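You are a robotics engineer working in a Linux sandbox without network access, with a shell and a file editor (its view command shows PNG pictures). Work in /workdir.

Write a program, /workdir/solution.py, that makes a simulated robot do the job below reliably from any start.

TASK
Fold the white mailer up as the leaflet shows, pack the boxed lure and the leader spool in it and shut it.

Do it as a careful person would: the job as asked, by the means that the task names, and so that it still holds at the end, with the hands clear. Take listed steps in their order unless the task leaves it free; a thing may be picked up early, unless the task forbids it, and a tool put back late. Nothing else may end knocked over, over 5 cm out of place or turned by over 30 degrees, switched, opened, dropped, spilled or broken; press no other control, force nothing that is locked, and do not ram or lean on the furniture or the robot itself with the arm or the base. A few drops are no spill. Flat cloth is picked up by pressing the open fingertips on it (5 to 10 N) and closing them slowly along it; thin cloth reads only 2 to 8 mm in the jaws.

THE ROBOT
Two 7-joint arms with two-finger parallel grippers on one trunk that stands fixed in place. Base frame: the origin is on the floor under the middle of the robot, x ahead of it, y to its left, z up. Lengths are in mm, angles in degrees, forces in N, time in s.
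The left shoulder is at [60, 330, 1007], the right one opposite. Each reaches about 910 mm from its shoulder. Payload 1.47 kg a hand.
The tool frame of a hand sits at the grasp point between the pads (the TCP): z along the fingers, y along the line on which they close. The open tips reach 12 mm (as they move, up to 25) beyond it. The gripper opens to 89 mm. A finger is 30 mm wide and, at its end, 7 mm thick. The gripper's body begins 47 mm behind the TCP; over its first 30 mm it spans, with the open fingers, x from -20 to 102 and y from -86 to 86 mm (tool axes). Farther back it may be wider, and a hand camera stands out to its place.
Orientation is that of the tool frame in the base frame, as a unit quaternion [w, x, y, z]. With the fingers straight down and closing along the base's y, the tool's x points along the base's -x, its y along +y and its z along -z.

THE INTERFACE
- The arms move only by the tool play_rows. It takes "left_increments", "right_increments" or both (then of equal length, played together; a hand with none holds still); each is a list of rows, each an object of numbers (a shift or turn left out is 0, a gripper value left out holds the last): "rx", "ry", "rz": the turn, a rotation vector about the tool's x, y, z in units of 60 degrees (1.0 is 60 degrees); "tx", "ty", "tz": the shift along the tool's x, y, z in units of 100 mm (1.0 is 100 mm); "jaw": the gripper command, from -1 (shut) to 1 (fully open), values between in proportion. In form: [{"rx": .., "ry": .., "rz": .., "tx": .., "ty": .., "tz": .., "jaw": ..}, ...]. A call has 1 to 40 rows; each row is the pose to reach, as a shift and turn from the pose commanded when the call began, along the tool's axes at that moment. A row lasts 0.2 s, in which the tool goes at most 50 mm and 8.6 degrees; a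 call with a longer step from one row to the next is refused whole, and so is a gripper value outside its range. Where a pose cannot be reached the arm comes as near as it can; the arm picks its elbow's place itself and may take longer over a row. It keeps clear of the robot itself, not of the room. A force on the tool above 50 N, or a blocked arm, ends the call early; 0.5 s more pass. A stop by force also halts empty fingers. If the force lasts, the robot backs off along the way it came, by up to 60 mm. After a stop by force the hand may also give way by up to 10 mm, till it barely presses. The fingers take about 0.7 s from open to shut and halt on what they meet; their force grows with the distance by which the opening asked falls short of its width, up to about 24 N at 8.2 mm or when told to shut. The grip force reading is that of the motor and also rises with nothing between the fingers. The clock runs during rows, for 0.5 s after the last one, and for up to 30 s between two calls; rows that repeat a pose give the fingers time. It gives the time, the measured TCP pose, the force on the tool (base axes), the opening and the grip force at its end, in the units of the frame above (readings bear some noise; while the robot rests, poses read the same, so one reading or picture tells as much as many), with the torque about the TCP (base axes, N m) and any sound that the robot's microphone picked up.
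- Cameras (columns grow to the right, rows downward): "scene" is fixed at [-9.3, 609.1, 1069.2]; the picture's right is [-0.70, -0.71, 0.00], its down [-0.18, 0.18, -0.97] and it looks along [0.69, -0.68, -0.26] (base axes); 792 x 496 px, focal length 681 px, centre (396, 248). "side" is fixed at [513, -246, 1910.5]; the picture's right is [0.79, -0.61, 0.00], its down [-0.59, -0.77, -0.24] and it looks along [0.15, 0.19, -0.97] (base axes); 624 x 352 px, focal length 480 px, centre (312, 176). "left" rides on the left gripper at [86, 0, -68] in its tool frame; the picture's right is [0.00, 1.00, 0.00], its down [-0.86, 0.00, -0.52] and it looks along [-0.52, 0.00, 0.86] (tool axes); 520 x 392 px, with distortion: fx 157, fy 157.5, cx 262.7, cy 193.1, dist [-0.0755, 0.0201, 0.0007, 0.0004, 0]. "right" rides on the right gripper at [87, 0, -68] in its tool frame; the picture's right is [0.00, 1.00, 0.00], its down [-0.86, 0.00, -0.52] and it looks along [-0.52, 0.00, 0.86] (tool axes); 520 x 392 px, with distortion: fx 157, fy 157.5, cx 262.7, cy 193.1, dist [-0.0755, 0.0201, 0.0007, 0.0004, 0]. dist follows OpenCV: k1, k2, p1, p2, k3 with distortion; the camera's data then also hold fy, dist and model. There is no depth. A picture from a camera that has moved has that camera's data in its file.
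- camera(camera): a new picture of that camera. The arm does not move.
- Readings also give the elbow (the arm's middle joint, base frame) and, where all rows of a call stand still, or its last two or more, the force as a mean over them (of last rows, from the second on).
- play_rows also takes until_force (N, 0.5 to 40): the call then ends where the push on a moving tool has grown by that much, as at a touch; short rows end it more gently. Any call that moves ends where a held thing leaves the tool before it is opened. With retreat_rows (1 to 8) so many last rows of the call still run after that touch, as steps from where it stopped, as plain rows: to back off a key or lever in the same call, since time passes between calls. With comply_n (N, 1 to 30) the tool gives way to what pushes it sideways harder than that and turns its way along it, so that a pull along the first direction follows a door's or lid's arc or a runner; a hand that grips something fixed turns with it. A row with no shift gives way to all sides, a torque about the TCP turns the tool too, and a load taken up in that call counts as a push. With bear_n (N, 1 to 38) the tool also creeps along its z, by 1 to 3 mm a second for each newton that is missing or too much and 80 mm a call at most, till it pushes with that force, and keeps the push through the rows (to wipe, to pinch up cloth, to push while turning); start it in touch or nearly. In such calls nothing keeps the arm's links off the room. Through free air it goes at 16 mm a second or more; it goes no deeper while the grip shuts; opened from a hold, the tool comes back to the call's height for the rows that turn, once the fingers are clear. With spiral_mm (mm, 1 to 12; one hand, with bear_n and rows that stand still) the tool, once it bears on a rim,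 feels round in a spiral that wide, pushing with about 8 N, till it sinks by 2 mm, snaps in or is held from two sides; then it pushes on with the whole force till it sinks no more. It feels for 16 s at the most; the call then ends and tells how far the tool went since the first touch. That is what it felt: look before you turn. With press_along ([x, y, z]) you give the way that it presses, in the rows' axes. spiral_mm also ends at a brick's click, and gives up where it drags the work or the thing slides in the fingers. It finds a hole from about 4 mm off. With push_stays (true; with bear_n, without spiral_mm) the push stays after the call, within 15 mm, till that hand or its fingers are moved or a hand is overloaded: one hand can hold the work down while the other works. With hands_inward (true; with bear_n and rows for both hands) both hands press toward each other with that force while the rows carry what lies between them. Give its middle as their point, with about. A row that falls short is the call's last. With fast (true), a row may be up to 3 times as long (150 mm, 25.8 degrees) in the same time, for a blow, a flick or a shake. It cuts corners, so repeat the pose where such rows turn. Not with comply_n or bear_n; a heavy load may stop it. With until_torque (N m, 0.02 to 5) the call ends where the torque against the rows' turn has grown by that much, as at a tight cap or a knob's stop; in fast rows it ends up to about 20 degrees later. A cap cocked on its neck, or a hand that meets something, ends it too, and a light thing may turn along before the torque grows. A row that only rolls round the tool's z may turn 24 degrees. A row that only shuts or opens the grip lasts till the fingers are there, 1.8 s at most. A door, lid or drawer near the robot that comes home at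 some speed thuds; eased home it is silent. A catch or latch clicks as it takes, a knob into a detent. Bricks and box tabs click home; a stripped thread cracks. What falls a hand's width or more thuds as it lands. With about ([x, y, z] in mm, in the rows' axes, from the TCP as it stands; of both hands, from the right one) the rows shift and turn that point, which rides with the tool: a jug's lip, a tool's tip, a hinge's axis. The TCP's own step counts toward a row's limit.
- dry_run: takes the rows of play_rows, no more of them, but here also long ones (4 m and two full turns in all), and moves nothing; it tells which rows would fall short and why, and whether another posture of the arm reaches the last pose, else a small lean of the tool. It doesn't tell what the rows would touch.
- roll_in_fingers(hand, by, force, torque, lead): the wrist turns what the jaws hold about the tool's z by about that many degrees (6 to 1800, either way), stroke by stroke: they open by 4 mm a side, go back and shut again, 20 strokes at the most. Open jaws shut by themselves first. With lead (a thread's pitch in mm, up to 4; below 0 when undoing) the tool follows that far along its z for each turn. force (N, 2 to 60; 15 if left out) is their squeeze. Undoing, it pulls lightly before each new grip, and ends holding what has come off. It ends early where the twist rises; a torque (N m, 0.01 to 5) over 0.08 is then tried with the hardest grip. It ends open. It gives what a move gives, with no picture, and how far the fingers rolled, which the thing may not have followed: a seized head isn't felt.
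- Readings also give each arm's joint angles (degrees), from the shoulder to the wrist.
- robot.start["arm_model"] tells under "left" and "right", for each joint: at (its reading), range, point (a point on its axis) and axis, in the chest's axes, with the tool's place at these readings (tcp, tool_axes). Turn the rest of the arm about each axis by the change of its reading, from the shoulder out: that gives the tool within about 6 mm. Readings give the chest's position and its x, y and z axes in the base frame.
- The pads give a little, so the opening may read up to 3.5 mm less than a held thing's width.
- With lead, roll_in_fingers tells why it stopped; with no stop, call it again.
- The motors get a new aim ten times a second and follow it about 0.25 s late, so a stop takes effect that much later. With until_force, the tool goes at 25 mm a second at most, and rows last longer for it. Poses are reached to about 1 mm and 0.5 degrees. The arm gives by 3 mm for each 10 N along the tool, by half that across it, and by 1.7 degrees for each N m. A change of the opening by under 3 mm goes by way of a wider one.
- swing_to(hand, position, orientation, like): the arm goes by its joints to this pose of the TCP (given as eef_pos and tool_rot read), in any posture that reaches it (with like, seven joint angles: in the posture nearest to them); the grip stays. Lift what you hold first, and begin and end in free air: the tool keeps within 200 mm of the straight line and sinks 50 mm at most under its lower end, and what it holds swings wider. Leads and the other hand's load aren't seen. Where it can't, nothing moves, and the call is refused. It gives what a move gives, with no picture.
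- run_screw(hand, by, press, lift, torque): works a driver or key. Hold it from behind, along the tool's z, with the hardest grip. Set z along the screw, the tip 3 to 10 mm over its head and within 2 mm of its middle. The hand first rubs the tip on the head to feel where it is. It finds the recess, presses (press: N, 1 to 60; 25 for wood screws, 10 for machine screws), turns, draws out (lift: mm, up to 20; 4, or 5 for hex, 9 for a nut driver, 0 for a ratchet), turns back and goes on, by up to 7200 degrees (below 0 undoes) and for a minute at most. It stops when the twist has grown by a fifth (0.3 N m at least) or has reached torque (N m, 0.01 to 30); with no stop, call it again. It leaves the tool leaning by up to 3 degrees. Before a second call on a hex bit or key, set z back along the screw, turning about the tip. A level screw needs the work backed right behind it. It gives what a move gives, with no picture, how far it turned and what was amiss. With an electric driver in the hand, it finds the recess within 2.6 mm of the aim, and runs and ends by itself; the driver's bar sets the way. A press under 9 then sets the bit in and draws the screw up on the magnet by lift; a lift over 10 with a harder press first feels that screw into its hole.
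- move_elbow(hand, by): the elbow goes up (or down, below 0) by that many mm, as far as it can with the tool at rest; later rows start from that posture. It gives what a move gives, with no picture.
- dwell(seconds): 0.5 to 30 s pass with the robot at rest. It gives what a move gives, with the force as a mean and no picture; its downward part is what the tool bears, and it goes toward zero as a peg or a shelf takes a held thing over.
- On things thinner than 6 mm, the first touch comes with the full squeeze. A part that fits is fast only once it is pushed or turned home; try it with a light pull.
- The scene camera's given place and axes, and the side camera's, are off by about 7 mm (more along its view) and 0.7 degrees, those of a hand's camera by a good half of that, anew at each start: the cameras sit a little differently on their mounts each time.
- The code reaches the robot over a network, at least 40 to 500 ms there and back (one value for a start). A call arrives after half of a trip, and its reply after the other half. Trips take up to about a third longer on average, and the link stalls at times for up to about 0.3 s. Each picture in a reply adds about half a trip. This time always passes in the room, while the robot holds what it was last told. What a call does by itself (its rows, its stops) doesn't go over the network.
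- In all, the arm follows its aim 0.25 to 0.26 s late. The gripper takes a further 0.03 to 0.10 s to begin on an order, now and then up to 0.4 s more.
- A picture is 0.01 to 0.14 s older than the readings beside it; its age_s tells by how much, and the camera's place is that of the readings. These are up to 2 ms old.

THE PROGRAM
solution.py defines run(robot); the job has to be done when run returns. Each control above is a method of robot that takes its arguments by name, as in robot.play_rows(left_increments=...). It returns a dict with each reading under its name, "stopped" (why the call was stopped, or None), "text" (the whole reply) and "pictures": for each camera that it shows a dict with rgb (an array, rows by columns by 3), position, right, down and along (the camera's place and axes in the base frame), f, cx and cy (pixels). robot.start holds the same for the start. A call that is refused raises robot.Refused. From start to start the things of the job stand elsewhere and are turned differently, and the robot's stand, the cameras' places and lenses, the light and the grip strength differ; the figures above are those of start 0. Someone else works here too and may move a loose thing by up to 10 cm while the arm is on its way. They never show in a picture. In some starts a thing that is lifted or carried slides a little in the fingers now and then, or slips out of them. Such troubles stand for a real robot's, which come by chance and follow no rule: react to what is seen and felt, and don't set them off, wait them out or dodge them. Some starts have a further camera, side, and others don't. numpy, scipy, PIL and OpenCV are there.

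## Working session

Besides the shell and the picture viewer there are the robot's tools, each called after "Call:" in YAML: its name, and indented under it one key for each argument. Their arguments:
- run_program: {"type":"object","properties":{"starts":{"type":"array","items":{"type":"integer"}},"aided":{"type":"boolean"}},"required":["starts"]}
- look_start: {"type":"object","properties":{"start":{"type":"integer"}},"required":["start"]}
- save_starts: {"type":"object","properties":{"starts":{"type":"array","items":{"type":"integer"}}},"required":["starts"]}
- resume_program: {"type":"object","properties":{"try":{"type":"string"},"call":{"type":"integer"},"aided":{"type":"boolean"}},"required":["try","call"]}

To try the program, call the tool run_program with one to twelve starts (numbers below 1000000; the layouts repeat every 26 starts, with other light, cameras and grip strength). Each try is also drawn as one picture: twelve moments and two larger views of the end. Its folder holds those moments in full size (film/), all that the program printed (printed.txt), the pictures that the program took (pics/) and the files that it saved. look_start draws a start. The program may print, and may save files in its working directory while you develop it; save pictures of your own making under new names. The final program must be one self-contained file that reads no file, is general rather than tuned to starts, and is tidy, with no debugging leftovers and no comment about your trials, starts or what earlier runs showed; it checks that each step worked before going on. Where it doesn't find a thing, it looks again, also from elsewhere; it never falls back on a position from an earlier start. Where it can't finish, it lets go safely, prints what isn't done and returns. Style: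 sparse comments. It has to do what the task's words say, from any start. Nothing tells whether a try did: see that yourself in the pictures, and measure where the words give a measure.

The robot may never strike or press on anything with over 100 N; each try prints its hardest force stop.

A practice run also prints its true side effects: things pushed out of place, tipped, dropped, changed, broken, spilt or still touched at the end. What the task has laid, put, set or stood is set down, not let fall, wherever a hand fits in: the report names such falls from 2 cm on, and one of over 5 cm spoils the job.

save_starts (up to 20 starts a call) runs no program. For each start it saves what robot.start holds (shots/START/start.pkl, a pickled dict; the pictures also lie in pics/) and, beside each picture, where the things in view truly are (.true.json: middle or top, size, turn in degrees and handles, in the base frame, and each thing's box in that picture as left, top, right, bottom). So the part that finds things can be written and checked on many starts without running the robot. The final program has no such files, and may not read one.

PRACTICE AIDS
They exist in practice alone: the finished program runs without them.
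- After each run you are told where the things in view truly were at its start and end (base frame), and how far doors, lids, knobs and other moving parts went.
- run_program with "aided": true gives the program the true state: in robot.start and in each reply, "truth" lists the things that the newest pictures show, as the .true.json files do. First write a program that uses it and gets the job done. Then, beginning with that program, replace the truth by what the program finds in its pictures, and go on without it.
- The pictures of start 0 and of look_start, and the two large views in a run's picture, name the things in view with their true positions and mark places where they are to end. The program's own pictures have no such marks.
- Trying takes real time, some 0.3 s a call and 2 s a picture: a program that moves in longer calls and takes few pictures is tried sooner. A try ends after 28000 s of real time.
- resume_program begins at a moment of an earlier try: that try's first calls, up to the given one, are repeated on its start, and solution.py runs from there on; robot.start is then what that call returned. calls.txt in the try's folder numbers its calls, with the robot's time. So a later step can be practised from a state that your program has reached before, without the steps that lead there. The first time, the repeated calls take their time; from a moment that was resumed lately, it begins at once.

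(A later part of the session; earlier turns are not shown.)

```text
truly, parts that move: white mailer tuck flap turns from 90 (shut) to 0 (open) degrees: -0 at the start, -0 to 0.4 on the way, 0.3 at the end; white mailer lid turns from 90 (shut) to 0 (open) degrees: -0 at the start, -3.5 to 11.3 on the way, 0.7 at the end; white mailer left lid wing turns from 90 (shut) to 0 (open) degrees: 0 at the start, 0 to 7.8 on the way, 0.3 at the end; white mailer right lid wing turns from 90 (shut) to 0 (open) degrees: 0 at the start, 0 to 0.3 on the way, 0.2 at the end; white mailer back wall turns from 90 (shut) to 0 (open) degrees: -0 at the start, -0 to 161.3 on the way, 85.8 at the end; white mailer left back ear turns from 90 (shut) to 0 (open) degrees: 0 at the start, -74.4 to 143.9 on the way, 89.5 at the end; white mailer right inner wall turns from 90 (shut) to 0 (open) degrees: 0 at the start, -1.8 to 107 on the way, 99.1 at the end; white mailer right back ear turns from 90 (shut) to 0 (open) degrees: 0 at the start, -74.4 to 143.9 on the way, 89.5 at the end

start 263: the program ran to its end; ended at 674 s after 246 calls; force stops 0; side effects: mailer front is still touched; picture: runs/062_start263/film.png
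truly, at the start (base frame, mm): white mailer middle [685.0, 36.0, 741.0], turned 87.0 degrees; boxed lure middle [873.0, 407.0, 749.0], turned -95.0 degrees; white mailer inside top [681.0, 37.0, 743.0], turned 87.0 degrees; leader spool middle [725.0, -274.0, 748.0], turned -3.0 degrees
truly, at the end (base frame, mm): white mailer middle [591.0, 9.0, 741.0], turned -89.0 degrees; boxed lure middle [693.0, 403.0, 749.0], turned -66.0 degrees; white mailer inside top [595.0, 9.0, 743.0], turned -89.0 degrees; leader spool middle [725.0, -274.0, 748.0], turned -3.0 degrees; white mailer front wall middle [532.0, 7.0, 772.0], turned to 89.6 degrees (shut 90.0, open 0.0); white mailer right front ear middle [560.0, -82.0, 771.0], turned to 89.5 degrees (shut 90.0, open 0.0); white mailer right wall top middle [593.0, -82.0, 803.0], turned to 81.1 degrees (shut 90.0, open 0.0); white mailer right inner wall middle [593.0, -78.0, 774.0], turned to 98.1 degrees (shut 90.0, open 0.0); white mailer right outer wall middle [593.0, -85.0, 772.0], turned to 89.6 degrees (shut 90.0, open 0.0); white mailer right back ear middle [629.0, -81.0, 773.0], turned to 89.5 degrees (shut 90.0, open 0.0); white mailer back wall middle [653.0, 10.0, 772.0], turned to 84.6 degrees (shut 90.0, open 0.0); white mailer left front ear middle [556.0, 98.0, 771.0], turned to 89.5 degrees (shut 90.0, open 0.0); white mailer left inner wall middle [589.0, 95.0, 774.0], turned to 98.5 degrees (shut 90.0, open 0.0); white mailer left wall top middle [589.0, 99.0, 803.0], turned to 80.7 degrees (shut 90.0, open 0.0); white mailer lid middle [661.0, 10.0, 859.0], turned to 0.3 degrees (shut 90.0, open 0.0); white mailer right lid wing middle [663.0, -94.0, 860.0], turned to 0.2 degrees (shut 90.0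, open 0.0)
truly, parts that move: white mailer right lid wing turns from 90 (shut) to 0 (open) degrees: 0 at the start, 0 to 0.3 on the way, 0.2 at the end; white mailer right back ear turns from 90 (shut) to 0 (open) degrees: 0 at the start, -74 to 144.6 on the way, 89.5 at the end; white mailer lid turns from 90 (shut) to 0 (open) degrees: -0 at the start, -3.5 to 11.3 on the way, 0.3 at the end; white mailer right inner wall turns from 90 (shut) to 0 (open) degrees: 0 at the start, 0 to 107.9 on the way, 98.1 at the end; white mailer tuck flap turns from 90 (shut) to 0 (open) degrees: -0 at the start, -0.9 to 0.3 on the way, -0.7 at the end; white mailer right wall top turns from 90 (shut) to 0 (open) degrees: 0 at the start, -0.8 to 97.5 on the way, 81.1 at the end; white mailer right outer wall turns from 90 (shut) to 0 (open) degrees: -0 at the start, -0.1 to 90.4 on the way, 89.6 at the end; white mailer back wall turns from 90 (shut) to 0 (open) degrees: -0 at the start, -0 to 161.2 on the way, 84.6 at the end
backing off: left hand out of reach, approached as far as the arm can: row 8 (row 8: the arm is stretched; short by 4.0 mm and 0.0 degrees)

start 264: the program ran to its end; ended at 526 s after 212 calls; force stops 0; side effects: mailer front is still touched; picture: runs/062_start264/film.png
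truly, at the start (base frame, mm): white mailer middle [571.0, 122.0, 741.0], turned -96.0 degrees; boxed lure middle [792.0, 488.0, 749.0], turned -178.0 degrees; white mailer inside top [575.0, 122.0, 743.0], turned -96.0 degrees; leader spool middle [681.0, -189.0, 748.0], turned -34.0 degrees; white mailer left inner wall middle [591.0, 312.0, 741.0], turned to 0.0 degrees (shut 90.0, open 0.0); white mailer left front ear middle [495.0, 247.0, 741.0], turned to -0.0 degrees (shut 90.0, open 0.0); white mailer left wall top middle [587.0, 279.0, 741.0], turned to 0.0 degrees (shut 90.0, open 0.0); white mailer left outer wall middle [584.0, 245.0, 741.0], turned to -0.0 degrees (shut 90.0, open 0.0); white mailer left back ear middle [671.0, 228.0, 741.0], turned to 0.0 degrees (shut 90.0, open 0.0); white mailer front wall middle [482.0, 132.0, 741.0], turned to 0.0 degrees (shut 90.0, open 0.0); white mailer left lid wing middle [759.0, 207.0, 741.0], turned to 0.0 degrees (shut 90.0, open 0.0); white mailer back wall middle [660.0, 113.0, 741.0], turned to -0.0 degrees (shut 90.0, open 0.0)
truly, at the end (base frame, mm): white mailer middle [591.0, 10.0, 741.0], turned -91.0 degrees; boxed lure middle [685.0, 447.0, 749.0], turned -177.0 degrees; white mailer inside top [595.0, 10.0, 743.0], turned -91.0 degrees; leader spool middle [682.0, -293.0, 748.0], turned -33.0 degrees; white mailer front wall middle [532.0, 11.0, 772.0], turned to 89.6 degrees (shut 90.0, open 0.0); white mailer right front ear middle [557.0, -80.0, 771.0], turned to 89.5 degrees (shut 90.0, open 0.0); white mailer right wall top middle [590.0, -80.0, 803.0], turned to 80.0 degrees (shut 90.0, open 0.0); white mailer right inner wall middle [590.0, -76.0, 774.0], turned to 99.2 degrees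 (shut 90.0, open 0.0); white mailer right outer wall middle [590.0, -83.0, 772.0], turned to 89.6 degrees (shut 90.0, open 0.0); white mailer right back ear middle [626.0, -81.0, 773.0], turned to 89.5 degrees (shut 90.0, open 0.0); white mailer back wall middle [653.0, 9.0, 772.0], turned to 84.5 degrees (shut 90.0, open 0.0); white mailer left front ear middle [559.0, 101.0, 771.0], turned to 89.5 degrees (shut 90.0, open 0.0); white mailer left inner wall middle [592.0, 96.0, 774.0], turned to 99.3 degrees (shut 90.0, open 0.0); white mailer left wall top middle [592.0, 100.0, 803.0], turned to 79.9 degrees (shut 90.0, open 0.0); white mailer lid middle [661.0, 9.0, 859.0], turned to 0.6 degrees (shut 90.0, open 0.0); white mailer right lid wing middle [660.0, -95.0, 860.0], turned to 0.0 degrees (shut 90.0, open 0.0)
truly, parts that move: white mailer left inner wall turns from 90 (shut) to 0 (open) degrees: 0 at the start, 0 to 109.7 on the way, 99.3 at the end; white mailer left front ear turns from 90 (shut) to 0 (open) degrees: -0 at the start, -15.6 to 147.5 on the way, 89.5 at the end; white mailer left wall top turns from 90 (shut) to 0 (open) degrees: 0 at the start, 0 to 91 on the way, 79.9 at the end; white mailer left outer wall turns from 90 (shut) to 0 (open) degrees: -0 at the start, -0 to 90.4 on the way, 89.6 at the end; white mailer left back ear turns from 90 (shut) to 0 (open) degrees: 0 at the start, -74.5 to 144.3 on the way, 89.5 at the end; white mailer front wall turns from 90 (shut) to 0 (open) degrees: 0 at the start, 0 to 142.3 on the way, 89.6 at the end; white mailer left lid wing turns from 90 (shut) to 0 (open) degrees: 0 at the start, -0.1 to 8 on the way, 0.3 at the end; white mailer back wall turns from 90 (shut) to 0 (open) degrees: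 -0 at the start, -0 to 161.3 on the way, 84.5 at the end

start 265: the program ran to its end; ended at 604 s after 227 calls; force stops 0; side effects: mailer front is still touched; picture: runs/062_start265/film.png
truly, at the start (base frame, mm): white mailer middle [631.0, 31.0, 741.0], turned 39.0 degrees; boxed lure middle [768.0, 257.0, 749.0], turned -170.0 degrees; white mailer inside top [629.0, 34.0, 743.0], turned 39.0 degrees; leader spool middle [730.0, -207.0, 748.0], turned -34.0 degrees
truly, at the end (base frame, mm): white mailer middle [589.0, 11.0, 741.0], turned -90.0 degrees; boxed lure middle [645.0, 347.0, 749.0], turned -169.0 degrees; white mailer inside top [593.0, 11.0, 743.0], turned -90.0 degrees; leader spool middle [695.0, -285.0, 748.0], turned -34.0 degrees; white mailer front wall middle [530.0, 11.0, 772.0], turned to 89.4 degrees (shut 90.0, open 0.0); white mailer right front ear middle [556.0, -79.0, 771.0], turned to 89.5 degrees (shut 90.0, open 0.0); white mailer right wall top middle [589.0, -79.0, 803.0], turned to 80.2 degrees (shut 90.0, open 0.0); white mailer right inner wall middle [589.0, -76.0, 774.0], turned to 99.0 degrees (shut 90.0, open 0.0); white mailer right outer wall middle [589.0, -83.0, 772.0], turned to 89.6 degrees (shut 90.0, open 0.0); white mailer right back ear middle [625.0, -79.0, 773.0], turned to 89.5 degrees (shut 90.0, open 0.0); white mailer back wall middle [652.0, 11.0, 772.0], turned to 84.3 degrees (shut 90.0, open 0.0); white mailer left front ear middle [556.0, 101.0, 771.0], turned to 89.5 degrees (shut 90.0, open 0.0); white mailer left inner wall middle [590.0, 97.0, 774.0], turned to 99.2 degrees (shut 90.0, open 0.0); white mailer left wall top middle [590.0, 101.0, 803.0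], turned to 80.1 degrees (shut 90.0, open 0.0); white mailer lid middle [660.0, 11.0, 859.0], turned to 0.6 degrees (shut 90.0, open 0.0); white mailer right lid wing middle [659.0, -94.0, 860.0], turned to 0.2 degrees (shut 90.0, open 0.0)
truly, parts that move: white mailer tuck flap turns from 90 (shut) to 0 (open) degrees: -0 at the start, -0 to 0.4 on the way, 0.3 at the end; white mailer lid turns from 90 (shut) to 0 (open) degrees: -0 at the start, -3.8 to 11.1 on the way, 0.6 at the end; white mailer right lid wing turns from 90 (shut) to 0 (open) degrees: 0 at the start, 0 to 0.3 on the way, 0.2 at the end; white mailer left lid wing turns from 90 (shut) to 0 (open) degrees: 0 at the start, -0.3 to 8.2 on the way, 0.3 at the end; white mailer back wall turns from 90 (shut) to 0 (open) degrees: -0 at the start, -0 to 161.4 on the way, 84.3 at the end; white mailer right back ear turns from 90 (shut) to 0 (open) degrees: 0 at the start, -74.9 to 144.5 on the way, 89.5 at the end; white mailer left back ear turns from 90 (shut) to 0 (open) degrees: 0 at the start, -74.9 to 142.6 on the way, 89.5 at the end; white mailer right outer wall turns from 90 (shut) to 0 (open) degrees: -0 at the start, -0 to 90.4 on the way, 89.6 at the end

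start 266: the program ran to its end; ended at 475 s after 180 calls; force stops 0; side effects: mailer front is still touched; picture: runs/062_start266/film.png
truly, at the start (base frame, mm): white mailer middle [580.0, 48.0, 741.0], turned -107.0 degrees; boxed lure middle [741.0, 325.0, 749.0], turned -150.0 degrees; white mailer inside top [583.0, 46.0, 743.0], turned -107.0 degrees; leader spool middle [647.0, -311.0, 748.0], turned 83.0 degrees; white mailer right inner wall middle [522.0, -135.0, 741.0], turned to 0.0 degrees (shut 90.0, open 0.0); white mailer right wall top middle [532.0, -103.0, 741.0], turned to 0.0 degrees (shut 90.0, open 0.0); white mailer right outer wall middle [542.0, -71.0, 741.0], turned to -0.0 degrees (shut 90.0, open 0.0); white mailer right front ear middle [461.0, -37.0, 741.0], turned to -0.0 degrees (shut 90.0, open 0.0); white mailer right back ear middle [629.0, -90.0, 741.0], turned to 0.0 degrees (shut 90.0, open 0.0); white mailer front wall middle [494.0, 74.0, 741.0], turned to 0.0 degrees (shut 90.0, open 0.0); white mailer right lid wing middle [718.0, -106.0, 741.0], turned to 0.0 degrees (shut 90.0, open 0.0); white mailer back wall middle [665.0, 21.0, 741.0], turned to -0.0 degrees (shut 90.0, open 0.0); white mailer lid middle [749.0, -6.0, 741.0], turned to -0.0 degrees (shut 90.0, open 0.0); white mailer left front ear middle [530.0, 185.0, 741.0], turned to -0.0 degrees (shut 90.0, open 0.0); white mailer left outer wall middle [617.0, 166.0, 741.0], turned to -0.0 degrees (shut 90.0, open 0.0); white mailer left back ear middle [698.0, 132.0, 741.0], turned to 0.0 degrees (shut 90.0, open 0.0)
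truly, at the end (base frame, mm): white mailer middle [593.0, 10.0, 741.0], turned -90.0 degrees; boxed lure middle [741.0, 325.0, 749.0], turned -150.0 degrees; white mailer inside top [597.0, 10.0, 743.0], turned -90.0 degrees; leader spool middle [647.0, -311.0, 748.0], turned 83.0 degrees; white mailer front wall middle [534.0, 10.0, 772.0], turned to 89.5 degrees (shut 90.0, open 0.0); white mailer right front ear middle [559.0, -80.0, 771.0], turned to 89.5 degrees (shut 90.0, open 0.0); white mailer right wall top middle [592.0, -80.0, 803.0], turned to 80.1 degrees (shut 90.0, open 0.0); white mailer right inner wall middle [592.0, -77.0, 774.0], turned to 99.2 degrees (shut 90.0, open 0.0); white mailer right outer wall middle [592.0, -84.0, 772.0], turned to 89.6 degrees (shut 90.0, open 0.0); white mailer right back ear middle [628.0, -81.0, 773.0], turned to 89.5 degrees (shut 90.0, open 0.0); white mailer back wall middle [655.0, 9.0, 772.0], turned to 84.5 degrees (shut 90.0, open 0.0); white mailer left front ear middle [561.0, 100.0, 771.0], turned to 89.5 degrees (shut 90.0, open 0.0); white mailer left inner wall middle [594.0, 96.0, 774.0], turned to 99.1 degrees (shut 90.0, open 0.0); white mailer left wall top middle [594.0, 100.0, 803.0], turned to 80.1 degrees (shut 90.0, open 0.0); white mailer lid middle [663.0, 9.0, 859.0], turned to 0.6 degrees (shut 90.0, open 0.0); white mailer right lid wing middle [662.0, -95.0, 860.0], turned to 0.0 degrees (shut 90.0, open 0.0)
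truly, parts that move: white mailer right inner wall turns from 90 (shut) to 0 (open) degrees: 0 at the start, -1 to 107.8 on the way, 99.2 at the end; white mailer right wall top turns from 90 (shut) to 0 (open) degrees: 0 at the start, -0.7 to 94.9 on the way, 80.1 at the end; white mailer right outer wall turns from 90 (shut) to 0 (open) degrees: -0 at the start, -0 to 90.4 on the way, 89.6 at the end; white mailer right front ear turns from 90 (shut) to 0 (open) degrees: -0 at the start, -17.2 to 150.8 on the way, 89.5 at the end; white mailer right back ear turns from 90 (shut) to 0 (open) degrees: 0 at the start, -74.4 to 145.1 on the way, 89.5 at the end; white mailer front wall turns from 90 (shut) to 0 (open) degrees: 0 at the start, 0 to 142.9 on the way, 89.5 at the end; white mailer right lid wing turns from 90 (shut) to 0 (open) degrees: 0 at the start, 0 to 0.1 on the way, 0 at the end; white mailer back wall turns from 90 (shut) to 0 (open) degrees: -0 at the start, -0 to 161.3 on the way, 84.5 at the end

start 267: the program ran to its end; ended at 527 s after 204 calls; force stops 0; side effects: mailer front is still touched; picture: runs/062_start267/film.png
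truly, at the start (base frame, mm): white mailer middle [570.0, 0.0, 741.0], turned -69.0 degrees; boxed lure middle [686.0, 269.0, 749.0], turned 107.0 degrees; white mailer inside top [573.0, 2.0, 743.0], turned -69.0 degrees; leader spool middle [769.0, -155.0, 748.0], turned -3.0 degrees; white mailer right front ear middle [529.0, -140.0, 741.0], turned to -0.0 degrees (shut 90.0, open 0.0); white mailer front wall middle [486.0, -32.0, 741.0], turned to 0.0 degrees (shut 90.0, open 0.0); white mailer right outer wall middle [614.0, -116.0, 741.0], turned to -0.0 degrees (shut 90.0, open 0.0); white mailer right wall top middle [626.0, -147.0, 741.0], turned to 0.0 degrees (shut 90.0, open 0.0); white mailer right inner wall middle [638.0, -178.0, 741.0], turned to 0.0 degrees (shut 90.0, open 0.0); white mailer left front ear middle [446.0, 77.0, 741.0], turned to -0.0 degrees (shut 90.0, open 0.0); white mailer right back ear middle [694.0, -77.0, 741.0], turned to 0.0 degrees (shut 90.0, open 0.0); white mailer back wall middle [653.0, 32.0, 741.0], turned to -0.0 degrees (shut 90.0, open 0.0); white mailer left outer wall middle [525.0, 116.0, 741.0], turned to -0.0 degrees (shut 90.0, open 0.0); white mailer left wall top middle [513.0, 148.0, 741.0], turned to 0.0 degrees (shut 90.0, open 0.0)
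truly, at the end (base frame, mm): white mailer middle [588.0, 10.0, 741.0], turned -90.0 degrees; boxed lure middle [693.0, 316.0, 749.0], turned 107.0 degrees; white mailer inside top [592.0, 10.0, 743.0], turned -90.0 degrees; leader spool middle [677.0, -266.0, 748.0], turned -5.0 degrees; white mailer right front ear middle [555.0, -80.0, 771.0], turned to 89.5 degrees (shut 90.0, open 0.0); white mailer front wall middle [529.0, 11.0, 772.0], turned to 89.5 degrees (shut 90.0, open 0.0); white mailer right wall top middle [588.0, -80.0, 803.0], turned to 80.2 degrees (shut 90.0, open 0.0); white mailer right inner wall middle [588.0, -76.0, 774.0], turned to 99.0 degrees (shut 90.0, open 0.0); white mailer right outer wall middle [588.0, -83.0, 772.0], turned to 89.6 degrees (shut 90.0, open 0.0); white mailer right back ear middle [623.0, -80.0, 773.0], turned to 89.5 degrees (shut 90.0, open 0.0); white mailer back wall middle [650.0, 10.0, 772.0], turned to 84.5 degrees (shut 90.0, open 0.0); white mailer left front ear middle [556.0, 101.0, 771.0], turned to 89.5 degrees (shut 90.0, open 0.0); white mailer left inner wall middle [589.0, 97.0, 774.0], turned to 98.2 degrees (shut 90.0, open 0.0); white mailer left wall top middle [589.0, 101.0, 803.0], turned to 81.0 degrees (shut 90.0, open 0.0); white mailer lid middle [658.0, 10.0, 859.0], turned to 0.6 degrees (shut 90.0, open 0.0); white mailer right lid wing middle [657.0, -95.0, 860.0], turned to 0.0 degrees (shut 90.0, open 0.0)
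truly, parts that move: white mailer right front ear turns from 90 (shut) to 0 (open) degrees: -0 at the start, -16.9 to 150 on the way, 89.5 at the end; white mailer front wall turns from 90 (shut) to 0 (open) degrees: 0 at the start, 0 to 142.8 on the way, 89.5 at the end; white mailer right outer wall turns from 90 (shut) to 0 (open) degrees: -0 at the start, -0 to 90.4 on the way, 89.6 at the end; white mailer right wall top turns from 90 (shut) to 0 (open) degrees: 0 at the start, -0.7 to 92.6 on the way, 80.2 at the end; white mailer right inner wall turns from 90 (shut) to 0 (open) degrees: 0 at the start, -0.7 to 109.4 on the way, 99 at the end; white mailer left front ear turns from 90 (shut) to 0 (open) degrees: -0 at the start, -16.9 to 148.9 on the way, 89.5 at the end; white mailer right back ear turns from 90 (shut) to 0 (open) degrees: 0 at the start, -74.8 to 143.3 on the way, 89.5 at the end; white mailer back wall turns from 90 (shut) to 0 (open) degrees: -0 at the start, -0 to 161.4 on the way, 84.5 at the end

start 268: the program ran to its end; ended at 707 s after 251 calls; force stops 0; side effects: mailer front is still touched; picture: runs/062_start268/film.png
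truly, at the start (base frame, mm): white mailer middle [631.0, -164.0, 741.0], turned 52.0 degrees; boxed lure middle [567.0, 186.0, 749.0], turned -83.0 degrees; white mailer inside top [628.0, -162.0, 743.0], turned 52.0 degrees; leader spool middle [848.0, -370.0, 748.0], turned 113.0 degrees; white mailer left inner wall middle [515.0, -315.0, 741.0], turned to 0.0 degrees (shut 90.0, open 0.0); white mailer left wall top middle [535.0, -289.0, 741.0], turned to 0.0 degrees (shut 90.0, open 0.0); white mailer left back ear middle [491.0, -202.0, 741.0], turned to 0.0 degrees (shut 90.0, open 0.0); white mailer left outer wall middle [556.0, -262.0, 741.0], turned to -0.0 degrees (shut 90.0, open 0.0); white mailer left lid wing middle [426.0, -138.0, 741.0], turned to 0.0 degrees (shut 90.0, open 0.0); white mailer left front ear middle [630.0, -310.0, 741.0], turned to -0.0 degrees (shut 90.0, open 0.0); white mailer tuck flap middle [424.0, -4.0, 741.0], turned to -0.0 degrees (shut 90.0, open 0.0); white mailer back wall middle [560.0, -109.0, 741.0], turned to -0.0 degrees (shut 90.0, open 0.0); white mailer lid middle [491.0, -56.0, 741.0], turned to -0.0 degrees (shut 90.0, open 0.0); white mailer right lid wing middle [554.0, 28.0, 741.0], turned to 0.0 degrees (shut 90.0, open 0.0); white mailer front wall middle [702.0, -219.0, 741.0], turned to 0.0 degrees (shut 90.0, open 0.0); white mailer right back ear middle [632.0, -18.0, 741.0], turned to 0.0 degrees (shut 90.0, open 0.0)
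truly, at the end (base frame, mm): white mailer middle [589.0, 10.0, 741.0], turned -90.0 degrees; boxed lure middle [567.0, 363.0, 749.0], turned -83.0 degrees; white mailer inside top [593.0, 10.0, 743.0], turned -90.0 degrees; leader spool middle [675.0, -376.0, 748.0], turned 113.0 degrees; white mailer right front ear middle [556.0, -80.0, 771.0], turned to 89.5 degrees (shut 90.0, open 0.0); white mailer front wall middle [530.0, 10.0, 772.0], turned to 89.6 degrees (shut 90.0, open 0.0); white mailer right wall top middle [589.0, -80.0, 803.0], turned to 80.9 degrees (shut 90.0, open 0.0); white mailer right inner wall middle [589.0, -76.0, 774.0], turned to 98.4 degrees (shut 90.0, open 0.0); white mailer right outer wall middle [589.0, -83.0, 772.0], turned to 89.6 degrees (shut 90.0, open 0.0); white mailer right back ear middle [624.0, -80.0, 773.0], turned to 89.5 degrees (shut 90.0, open 0.0); white mailer back wall middle [650.0, 11.0, 772.0], turned to 85.3 degrees (shut 90.0, open 0.0); white mailer left front ear middle [556.0, 100.0, 771.0], turned to 89.5 degrees (shut 90.0, open 0.0); white mailer left inner wall middle [589.0, 97.0, 774.0], turned to 98.6 degrees (shut 90.0, open 0.0); white mailer lid middle [657.0, 11.0, 860.0], turned to 0.6 degrees (shut 90.0, open 0.0); white mailer left wall top middle [588.0, 101.0, 803.0], turned to 80.6 degrees (shut 90.0, open 0.0); white mailer right lid wing middle [657.0, -94.0, 861.0], turned to 0.1 degrees (shut 90.0, open 0.0)
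truly, parts that move: white mailer left inner wall turns from 90 (shut) to 0 (open) degrees: 0 at the start, 0 to 100.2 on the way, 98.6 at the end; white mailer left wall top turns from 90 (shut) to 0 (open) degrees: 0 at the start, 0 to 95.2 on the way, 80.6 at the end; white mailer left back ear turns from 90 (shut) to 0 (open) degrees: 0 at the start, -75.5 to 143.7 on the way, 89.5 at the end; white mailer left outer wall turns from 90 (shut) to 0 (open) degrees: -0 at the start, -0 to 90.4 on the way, 89.6 at the end; white mailer left lid wing turns from 90 (shut) to 0 (open) degrees: 0 at the start, -0.8 to 7.4 on the way, 0.2 at the end; white mailer left front ear turns from 90 (shut) to 0 (open) degrees: -0 at the start, -17.1 to 147.3 on the way, 89.5 at the end; white mailer tuck flap turns from 90 (shut) to 0 (open) degrees: -0 at the start, -0.4 to 0.3 on the way, -0.3 at the end; white mailer back wall turns from 90 (shut) to 0 (open) degrees: -0 at the start, -0 to 161.6 on the way, 85.3 at the end

start 269: the program ran to its end; ended at 482 s after 193 calls; force stops 0; side effects: mailer front is still touched; picture: runs/062_start269/film.png
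truly, at the start (base frame, mm): white mailer middle [535.0, -35.0, 741.0], turned -82.0 degrees; boxed lure middle [816.0, 393.0, 749.0], turned 71.0 degrees; white mailer inside top [539.0, -34.0, 743.0], turned -82.0 degrees; leader spool middle [712.0, -311.0, 748.0], turned 57.0 degrees; white mailer right front ear middle [464.0, -162.0, 741.0], turned to -0.0 degrees (shut 90.0, open 0.0); white mailer right outer wall middle [553.0, -158.0, 741.0], turned to -0.0 degrees (shut 90.0, open 0.0); white mailer right wall top middle [558.0, -191.0, 741.0], turned to 0.0 degrees (shut 90.0, open 0.0); white mailer front wall middle [447.0, -47.0, 741.0], turned to 0.0 degrees (shut 90.0, open 0.0); white mailer right inner wall middle [562.0, -224.0, 741.0], turned to 0.0 degrees (shut 90.0, open 0.0); white mailer right back ear middle [639.0, -137.0, 741.0], turned to 0.0 degrees (shut 90.0, open 0.0); white mailer left front ear middle [432.0, 68.0, 741.0], turned to -0.0 degrees (shut 90.0, open 0.0); white mailer back wall middle [624.0, -22.0, 741.0], turned to -0.0 degrees (shut 90.0, open 0.0); white mailer left outer wall middle [518.0, 88.0, 741.0], turned to -0.0 degrees (shut 90.0, open 0.0); white mailer right lid wing middle [727.0, -113.0, 741.0], turned to 0.0 degrees (shut 90.0, open 0.0)
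truly, at the end (base frame, mm): white mailer middle [590.0, 9.0, 741.0], turned -90.0 degrees; boxed lure middle [690.0, 391.0, 749.0], turned 76.0 degrees; white mailer inside top [594.0, 9.0, 743.0], turned -90.0 degrees; leader spool middle [712.0, -311.0, 748.0], turned 57.0 degrees; white mailer right front ear middle [558.0, -81.0, 771.0], turned to 89.5 degrees (shut 90.0, open 0.0); white mailer front wall middle [531.0, 9.0, 772.0], turned to 89.5 degrees (shut 90.0, open 0.0); white mailer right wall top middle [591.0, -81.0, 803.0], turned to 80.6 degrees (shut 90.0, open 0.0); white mailer right inner wall middle [591.0, -77.0, 774.0], turned to 98.6 degrees (shut 90.0, open 0.0); white mailer right outer wall middle [591.0, -84.0, 772.0], turned to 89.6 degrees (shut 90.0, open 0.0); white mailer right back ear middle [626.0, -81.0, 773.0], turned to 89.5 degrees (shut 90.0, open 0.0); white mailer back wall middle [652.0, 10.0, 772.0], turned to 84.7 degrees (shut 90.0, open 0.0); white mailer left front ear middle [557.0, 99.0, 771.0], turned to 89.5 degrees (shut 90.0, open 0.0); white mailer left inner wall middle [590.0, 96.0, 774.0], turned to 98.1 degrees (shut 90.0, open 0.0); white mailer lid middle [660.0, 10.0, 860.0], turned to 0.6 degrees (shut 90.0, open 0.0); white mailer left wall top middle [590.0, 100.0, 803.0], turned to 81.1 degrees (shut 90.0, open 0.0); white mailer right lid wing middle [660.0, -95.0, 860.0], turned to 0.0 degrees (shut 90.0, open 0.0)
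truly, parts that move: white mailer right front ear turns from 90 (shut) to 0 (open) degrees: -0 at the start, -16.4 to 151.3 on the way, 89.5 at the end; white mailer right outer wall turns from 90 (shut) to 0 (open) degrees: -0 at the start, -0 to 90.4 on the way, 89.6 at the end; white mailer right wall top turns from 90 (shut) to 0 (open) degrees: 0 at the start, -0.7 to 96.1 on the way, 80.6 at the end; white mailer front wall turns from 90 (shut) to 0 (open) degrees: 0 at the start, 0 to 142.5 on the way, 89.5 at the end; white mailer right inner wall turns from 90 (shut) to 0 (open) degrees: 0 at the start, -1.3 to 109.2 on the way, 98.6 at the end; white mailer right back ear turns from 90 (shut) to 0 (open) degrees: 0 at the start, -75.4 to 146 on the way, 89.5 at the end; white mailer left front ear turns from 90 (shut) to 0 (open) degrees: -0 at the start, -16.4 to 147.3 on the way, 89.5 at the end; white mailer back wall turns from 90 (shut) to 0 (open) degrees: -0 at the start, -0 to 161.6 on the way, 84.7 at the end

start 270: the program ran to its end; ended at 546 s after 214 calls; force stops 0; side effects: mailer front is still touched; picture: runs/062_start270/film.png
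truly, at the start (base frame, mm): white mailer middle [557.0, 112.0, 741.0], turned -108.0 degrees; boxed lure middle [791.0, 502.0, 749.0], turned 161.0 degrees; white mailer inside top [560.0, 111.0, 743.0], turned -108.0 degrees; leader spool middle [790.0, -109.0, 748.0], turned 36.0 degrees; white mailer right inner wall middle [498.0, -70.0, 741.0], turned to 0.0 degrees (shut 90.0, open 0.0); white mailer right wall top middle [508.0, -38.0, 741.0], turned to 0.0 degrees (shut 90.0, open 0.0); white mailer right outer wall middle [518.0, -6.0, 741.0], turned to -0.0 degrees (shut 90.0, open 0.0); white mailer right front ear middle [437.0, 29.0, 741.0], turned to -0.0 degrees (shut 90.0, open 0.0); white mailer left front ear middle [509.0, 250.0, 741.0], turned to -0.0 degrees (shut 90.0, open 0.0); white mailer left inner wall middle [616.0, 294.0, 741.0], turned to 0.0 degrees (shut 90.0, open 0.0); white mailer left wall top middle [605.0, 262.0, 741.0], turned to 0.0 degrees (shut 90.0, open 0.0); white mailer right back ear middle [605.0, -25.0, 741.0], turned to 0.0 degrees (shut 90.0, open 0.0); white mailer left outer wall middle [595.0, 230.0, 741.0], turned to -0.0 degrees (shut 90.0, open 0.0); white mailer right lid wing middle [694.0, -42.0, 741.0], turned to 0.0 degrees (shut 90.0, open 0.0); white mailer front wall middle [472.0, 140.0, 741.0], turned to 0.0 degrees (shut 90.0, open 0.0); white mailer left back ear middle [676.0, 195.0, 741.0], turned to 0.0 degrees (shut 90.0, open 0.0)
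truly, at the end (base frame, mm): white mailer middle [591.0, 10.0, 741.0], turned -90.0 degrees; boxed lure middle [716.0, 439.0, 749.0], turned 158.0 degrees; white mailer inside top [595.0, 10.0, 743.0], turned -90.0 degrees; leader spool middle [679.0, -283.0, 748.0], turned 36.0 degrees; white mailer right front ear middle [559.0, -81.0, 771.0], turned to 89.5 degrees (shut 90.0, open 0.0); white mailer front wall middle [532.0, 9.0, 772.0], turned to 89.6 degrees (shut 90.0, open 0.0); white mailer right wall top middle [592.0, -80.0, 803.0], turned to 81.5 degrees (shut 90.0, open 0.0); white mailer right inner wall middle [592.0, -77.0, 774.0], turned to 97.8 degrees (shut 90.0, open 0.0); white mailer right outer wall middle [592.0, -84.0, 772.0], turned to 89.6 degrees (shut 90.0, open 0.0); white mailer right back ear middle [628.0, -80.0, 773.0], turned to 89.5 degrees (shut 90.0, open 0.0); white mailer back wall middle [653.0, 10.0, 772.0], turned to 84.6 degrees (shut 90.0, open 0.0); white mailer left front ear middle [558.0, 100.0, 771.0], turned to 89.5 degrees (shut 90.0, open 0.0); white mailer left inner wall middle [591.0, 96.0, 774.0], turned to 97.9 degrees (shut 90.0, open 0.0); white mailer left wall top middle [591.0, 100.0, 803.0], turned to 81.3 degrees (shut 90.0, open 0.0); white mailer lid middle [661.0, 10.0, 860.0], turned to 0.6 degrees (shut 90.0, open 0.0); white mailer right lid wing middle [662.0, -94.0, 860.0], turned to 0.0 degrees (shut 90.0, open 0.0)
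truly, parts that move: white mailer right inner wall turns from 90 (shut) to 0 (open) degrees: 0 at the start, -0.3 to 109.7 on the way, 97.8 at the end; white mailer right wall top turns from 90 (shut) to 0 (open) degrees: 0 at the start, -0.8 to 96.4 on the way, 81.5 at the end; white mailer right outer wall turns from 90 (shut) to 0 (open) degrees: -0 at the start, -0 to 90.4 on the way, 89.6 at the end; white mailer right front ear turns from 90 (shut) to 0 (open) degrees: -0 at the start, -17.5 to 149.9 on the way, 89.5 at the end; white mailer left front ear turns from 90 (shut) to 0 (open) degrees: -0 at the start, -17.5 to 147.3 on the way, 89.5 at the end; white mailer left inner wall turns from 90 (shut) to 0 (open) degrees: 0 at the start, -1.2 to 110.1 on the way, 97.9 at the end; white mailer left wall top turns from 90 (shut) to 0 (open) degrees: 0 at the start, 0 to 91.9 on the way, 81.3 at the end; white mailer right back ear turns from 90 (shut) to 0 (open) degrees: 0 at the start, -75.3 to 143.9 on the way, 89.5 at the end

start 271: the program ran to its end; ended at 504 s after 207 calls; force stops 0; side effects: mailer front is still touched; picture: runs/062_start271/film.png
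truly, at the start (base frame, mm): white mailer middle [568.0, -96.0, 741.0], turned -79.0 degrees; boxed lure middle [791.0, 186.0, 749.0], turned 18.0 degrees; white mailer inside top [572.0, -95.0, 743.0], turned -79.0 degrees; leader spool middle [750.0, -429.0, 748.0], turned 114.0 degrees
truly, at the end (base frame, mm): white mailer middle [592.0, 10.0, 741.0], turned -90.0 degrees; boxed lure middle [647.0, 349.0, 749.0], turned 12.0 degrees; white mailer inside top [596.0, 10.0, 743.0], turned -90.0 degrees; leader spool middle [680.0, -421.0, 748.0], turned 114.0 degrees; white mailer front wall middle [533.0, 9.0, 772.0], turned to 89.7 degrees (shut 90.0, open 0.0); white mailer right front ear middle [559.0, -81.0, 771.0], turned to 89.5 degrees (shut 90.0, open 0.0); white mailer right wall top middle [592.0, -81.0, 803.0], turned to 80.7 degrees (shut 90.0, open 0.0); white mailer right inner wall middle [592.0, -77.0, 774.0], turned to 98.6 degrees (shut 90.0, open 0.0); white mailer right outer wall middle [592.0, -84.0, 772.0], turned to 89.6 degrees (shut 90.0, open 0.0); white mailer right back ear middle [628.0, -80.0, 773.0], turned to 89.5 degrees (shut 90.0, open 0.0); white mailer back wall middle [653.0, 10.0, 772.0], turned to 84.7 degrees (shut 90.0, open 0.0); white mailer left front ear middle [558.0, 99.0, 771.0], turned to 89.5 degrees (shut 90.0, open 0.0); white mailer left inner wall middle [591.0, 96.0, 774.0], turned to 99.5 degrees (shut 90.0, open 0.0); white mailer left wall top middle [591.0, 100.0, 803.0], turned to 79.8 degrees (shut 90.0, open 0.0); white mailer lid middle [661.0, 10.0, 860.0], turned to 0.6 degrees (shut 90.0, open 0.0); white mailer right lid wing middle [662.0, -95.0, 860.0], turned to 0.0 degrees (shut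 90.0, open 0.0)
truly, parts that move: white mailer left inner wall turns from 90 (shut) to 0 (open) degrees: 0 at the start, -1.3 to 109.2 on the way, 99.5 at the end; white mailer left wall top turns from 90 (shut) to 0 (open) degrees: 0 at the start, 0 to 92.2 on the way, 79.8 at the end; white mailer left outer wall turns from 90 (shut) to 0 (open) degrees: -0 at the start, -0 to 90.4 on the way, 89.6 at the end; white mailer left front ear turns from 90 (shut) to 0 (open) degrees: -0 at the start, -17.7 to 145.8 on the way, 89.5 at the end; white mailer left back ear turns from 90 (shut) to 0 (open) degrees: 0 at the start, -74.4 to 143.6 on the way, 89.5 at the end; white mailer left lid wing turns from 90 (shut) to 0 (open) degrees: 0 at the start, -0.3 to 7.9 on the way, 0.3 at the end; white mailer front wall turns from 90 (shut) to 0 (open) degrees: 0 at the start, 0 to 143.1 on the way, 89.7 at the end; white mailer back wall turns from 90 (shut) to 0 (open) degrees: -0 at the start, -0 to 161.3 on the way, 84.7 at the end
```

```bash
cd /workdir/runs; cat 062_*/log.txt | grep "^X" | grep -v "step2[37]\|freed" | sed 's/^X //; s/ e[0-9]*,[0-9]*//; s/ o[89][09]//; s/  */ /g; s/hold/h/; s/ F[89][0-9]//' | awk '/^==/{printf "\n%s %s %s %s %s%s%s: ",$2,$3,$4,$5,$6,$7,$8; next}{gsub(/\[[^]]* /,"fz"); gsub(/\]/,""); gsub(/ B[0-9]+/,""); if($1=="pushed"||$1=="top") printf "| %s %s ",$1,$NF; else {gsub(/ dy.*/,""); printf "| %s ",$0}}' | cut -c1-420
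```

```text
0 right A False (0,0,-4): | rolled w31.6 g1 fz3.1 h7 t94 i61 z0 | clamp w9.3 g18 fz8.3 h6 t76 i105 z0 | pushed 2 
0 left B False (0,0,-4): | rolled w31.5 g1 fz1.3 h7 t91 i66 z0 | clamp w9.1 g16 fz h7 t70 i110 z0 | pushed 2 
1 right A False (0,3,0): | rolled w31.6 g1 fz1.2 h7 t92 i64 z0 | clamp w9.0 g15 fz2.5 h6 t70 i110 z0 | pushed 2 
1 left B False (0,3,0): | rolled w31.4 g1 fz1.8 h6 t91 i65 z0 | clamp w9.3 g15 fz0.4 h5 t71 i109 z0 | pushed 2 
2 right A False (0,0,-3): | rolled w31.4 g1 fz1.1 h4 t96 i60 z1 | clamp w9.4 g18 fz3.9 h4 t73 i107 z0 | pushed 2 
2 left B False (0,0,-3): | rolled w32.0 g2 fz h7 t98 i56 z0 | clamp w9.2 g20 fz h6 t71 i109 z0 | pushed 2 
3 right A False (0,-3,0): | rolled w31.7 g2 fz4.3 h4 t98 i55 z0 | clamp w9.7 g19 fz9.2 h4 t72 i108 z0 | pushed 2 
3 left B False (0,-3,0): | rolled w31.8 g2 fz-0.7 h8 t92 i62 z0 | clamp w9.2 g19 fz3.3 h8 t71 i109 z1 | pushed 2 
4 right A False (3,0,0): | rolled w31.4 g2 fz h6 t94 i60 z0 | clamp w9.6 g15 fz6.6 h6 t71 i109 z0 | pushed 2 
4 left B False (3,0,0): | rolled w30.8 g0 fz1.1 h6 t91 i64 z0 | clamp w9.5 g16 fz1.8 h6 t70 i110 z0 | pushed 2 
5 right A False (-3,0,0): | rolled w31.7 g2 fz2.4 h6 t93 i60 z0 | clamp w9.2 g16 fz5.4 h6 t71 i109 z0 | pushed 2 
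5 left B False (-3,0,0): | rolled w31.3 g1 fz0.3 h5 t90 i66 z0 | clamp w9.2 g17 fz2.9 h5 t71 i109 z0 | pushed 2 
6 right A False (0,-3,-3): | rolled w32.7 g3 fz5.2 h7 t95 i59 z0 | clamp w9.6 g18 fz7.3 h7 t72 i108 z0 | pushed 2 
6 left B False (0,-3,-3): | rolled w31.0 g3 fz3.4 h7 t91 i66 z0 | clamp w9.0 g18 fz2.6 h7 t71 i109 z0 | pushed 2 
7 right A False (0,3,-3): | rolled w31.7 g0 fz0.9 h4 t93 i66 z0 | clamp w8.9 g13 fz5.5 h4 t71 i109 z0 | pushed 2 
7 left B False (0,3,-3): | rolled w30.5 g1 fz1.1 h8 t91 i68 z0 | clamp w9.1 g19 fz1.8 h7 t70 i110 z0 | pushed 2 
8 right A True (0,0,0): | rolled w31.5 g1 fz2.1 h5 t93 i61 z0 | step19 w20.0 g3 fz-0.1 h5 t79 i90 z1 | step15 w16.9 g8 fz1.8 h5 t74 i98 z0 | step11 w10.0 g2 fz0.3 h5 t80 i100 z0 | step4 w9.0 g17 fz-0.1 h5 t81 i100 z1 | pushed 2 
8 left B True (0,0,0): | rolled w31.2 g1 fz2.2 h7 t95 i59 z0 | step19 w22.5 g13 fz2.4 h6 t89 i75 z0 | step15 w17.8 g11 fz3.4 h7 t77 i92 z0 | step11 w9.7 g2 fz2.2 h7 t80 i100 z0 | step4 w9.7 g17 fz2.2 h6 t80 i100 z1 | pushed 2 
9 right B True (0,0,0): | rolled w31.3 g2 fz2.3 h9 t94 i58 z0 | step19 w22.9 g12 fz2.4 h9 t92 i71 z0 | step15 w21.5 g16 fz2.4 h9 t88 i77 z0 | step11 w17.9 g20 fz2.8 h9 t79 i90 z0 | step4 w9.3 g17 fz4.7 h9 t71 i109 z0 | pushed 2 
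9 left A True (0,0,0): | rolled w31.3 g1 fz h7 t92 i63 z0 | step19 w20.8 g6 fz h8 t80 i89 z1 | step15 w17.2 g7 fz-2.5 h7 t74 i99 z1 | step11 w12.3 g4 fz-2.2 h7 t70 i108 z1 | step4 w9.2 g19 fz-2.8 h7 t70 i110 z1 | pushed 0 | top 2 
10 right A True (0,0,-3): | rolled w30.8 g2 fz2.7 h8 t95 i61 z0 | step19 w23.7 g13 fz7.7 h8 t88 i77 z0 | step15 w21.4 g16 fz6.2 h8 t82 i86 z0 | step11 w14.9 g12 fz7.2 h8 t72 i102 z0 | step4 w9.1 g20 fz8.2 h8 t70 i110 z0 | pushed 2 
10 left B True (0,0,3): | rolled w31.2 g1 fz2.3 h7 t91 i61 z0 | step19 w22.5 g8 fz0.1 h7 t91 i73 z1 | step15 w18.9 g12 fz0.3 h7 t82 i86 z1 | step11 w16.4 g12 fz0.8 h7 t75 i96 z0 | step4 w9.3 g21 fz2.4 h6 t70 i110 z1 | pushed 2 
11 right B True (0,0,-3): | rolled w31.3 g2 fz3.1 h7 t97 i58 z0 | step19 w23.1 g12 fz h7 t88 i76 z1 | step15 w18.8 g12 fz0.4 h7 t79 i91 z0 | step11 w14.0 g8 fz2.2 h7 t71 i103 z0 | step4 w8.9 g19 fz2.3 h6 t70 i110 z0 | pushed 2 
11 left A True (0,0,3): | rolled w31.3 g1 fz2.9 h7 t91 i61 z0 | step19 w22.8 g10 fz1.9 h7 t86 i80 z0 | step15 w19.3 g11 fz3.5 h6 t78 i91 z0 | step11 w14.8 g10 fz3.2 h7 t71 i103 z0 | step4 w9.4 g19 fz4.8 h7 t71 i109 z0 | pushed 2 
```

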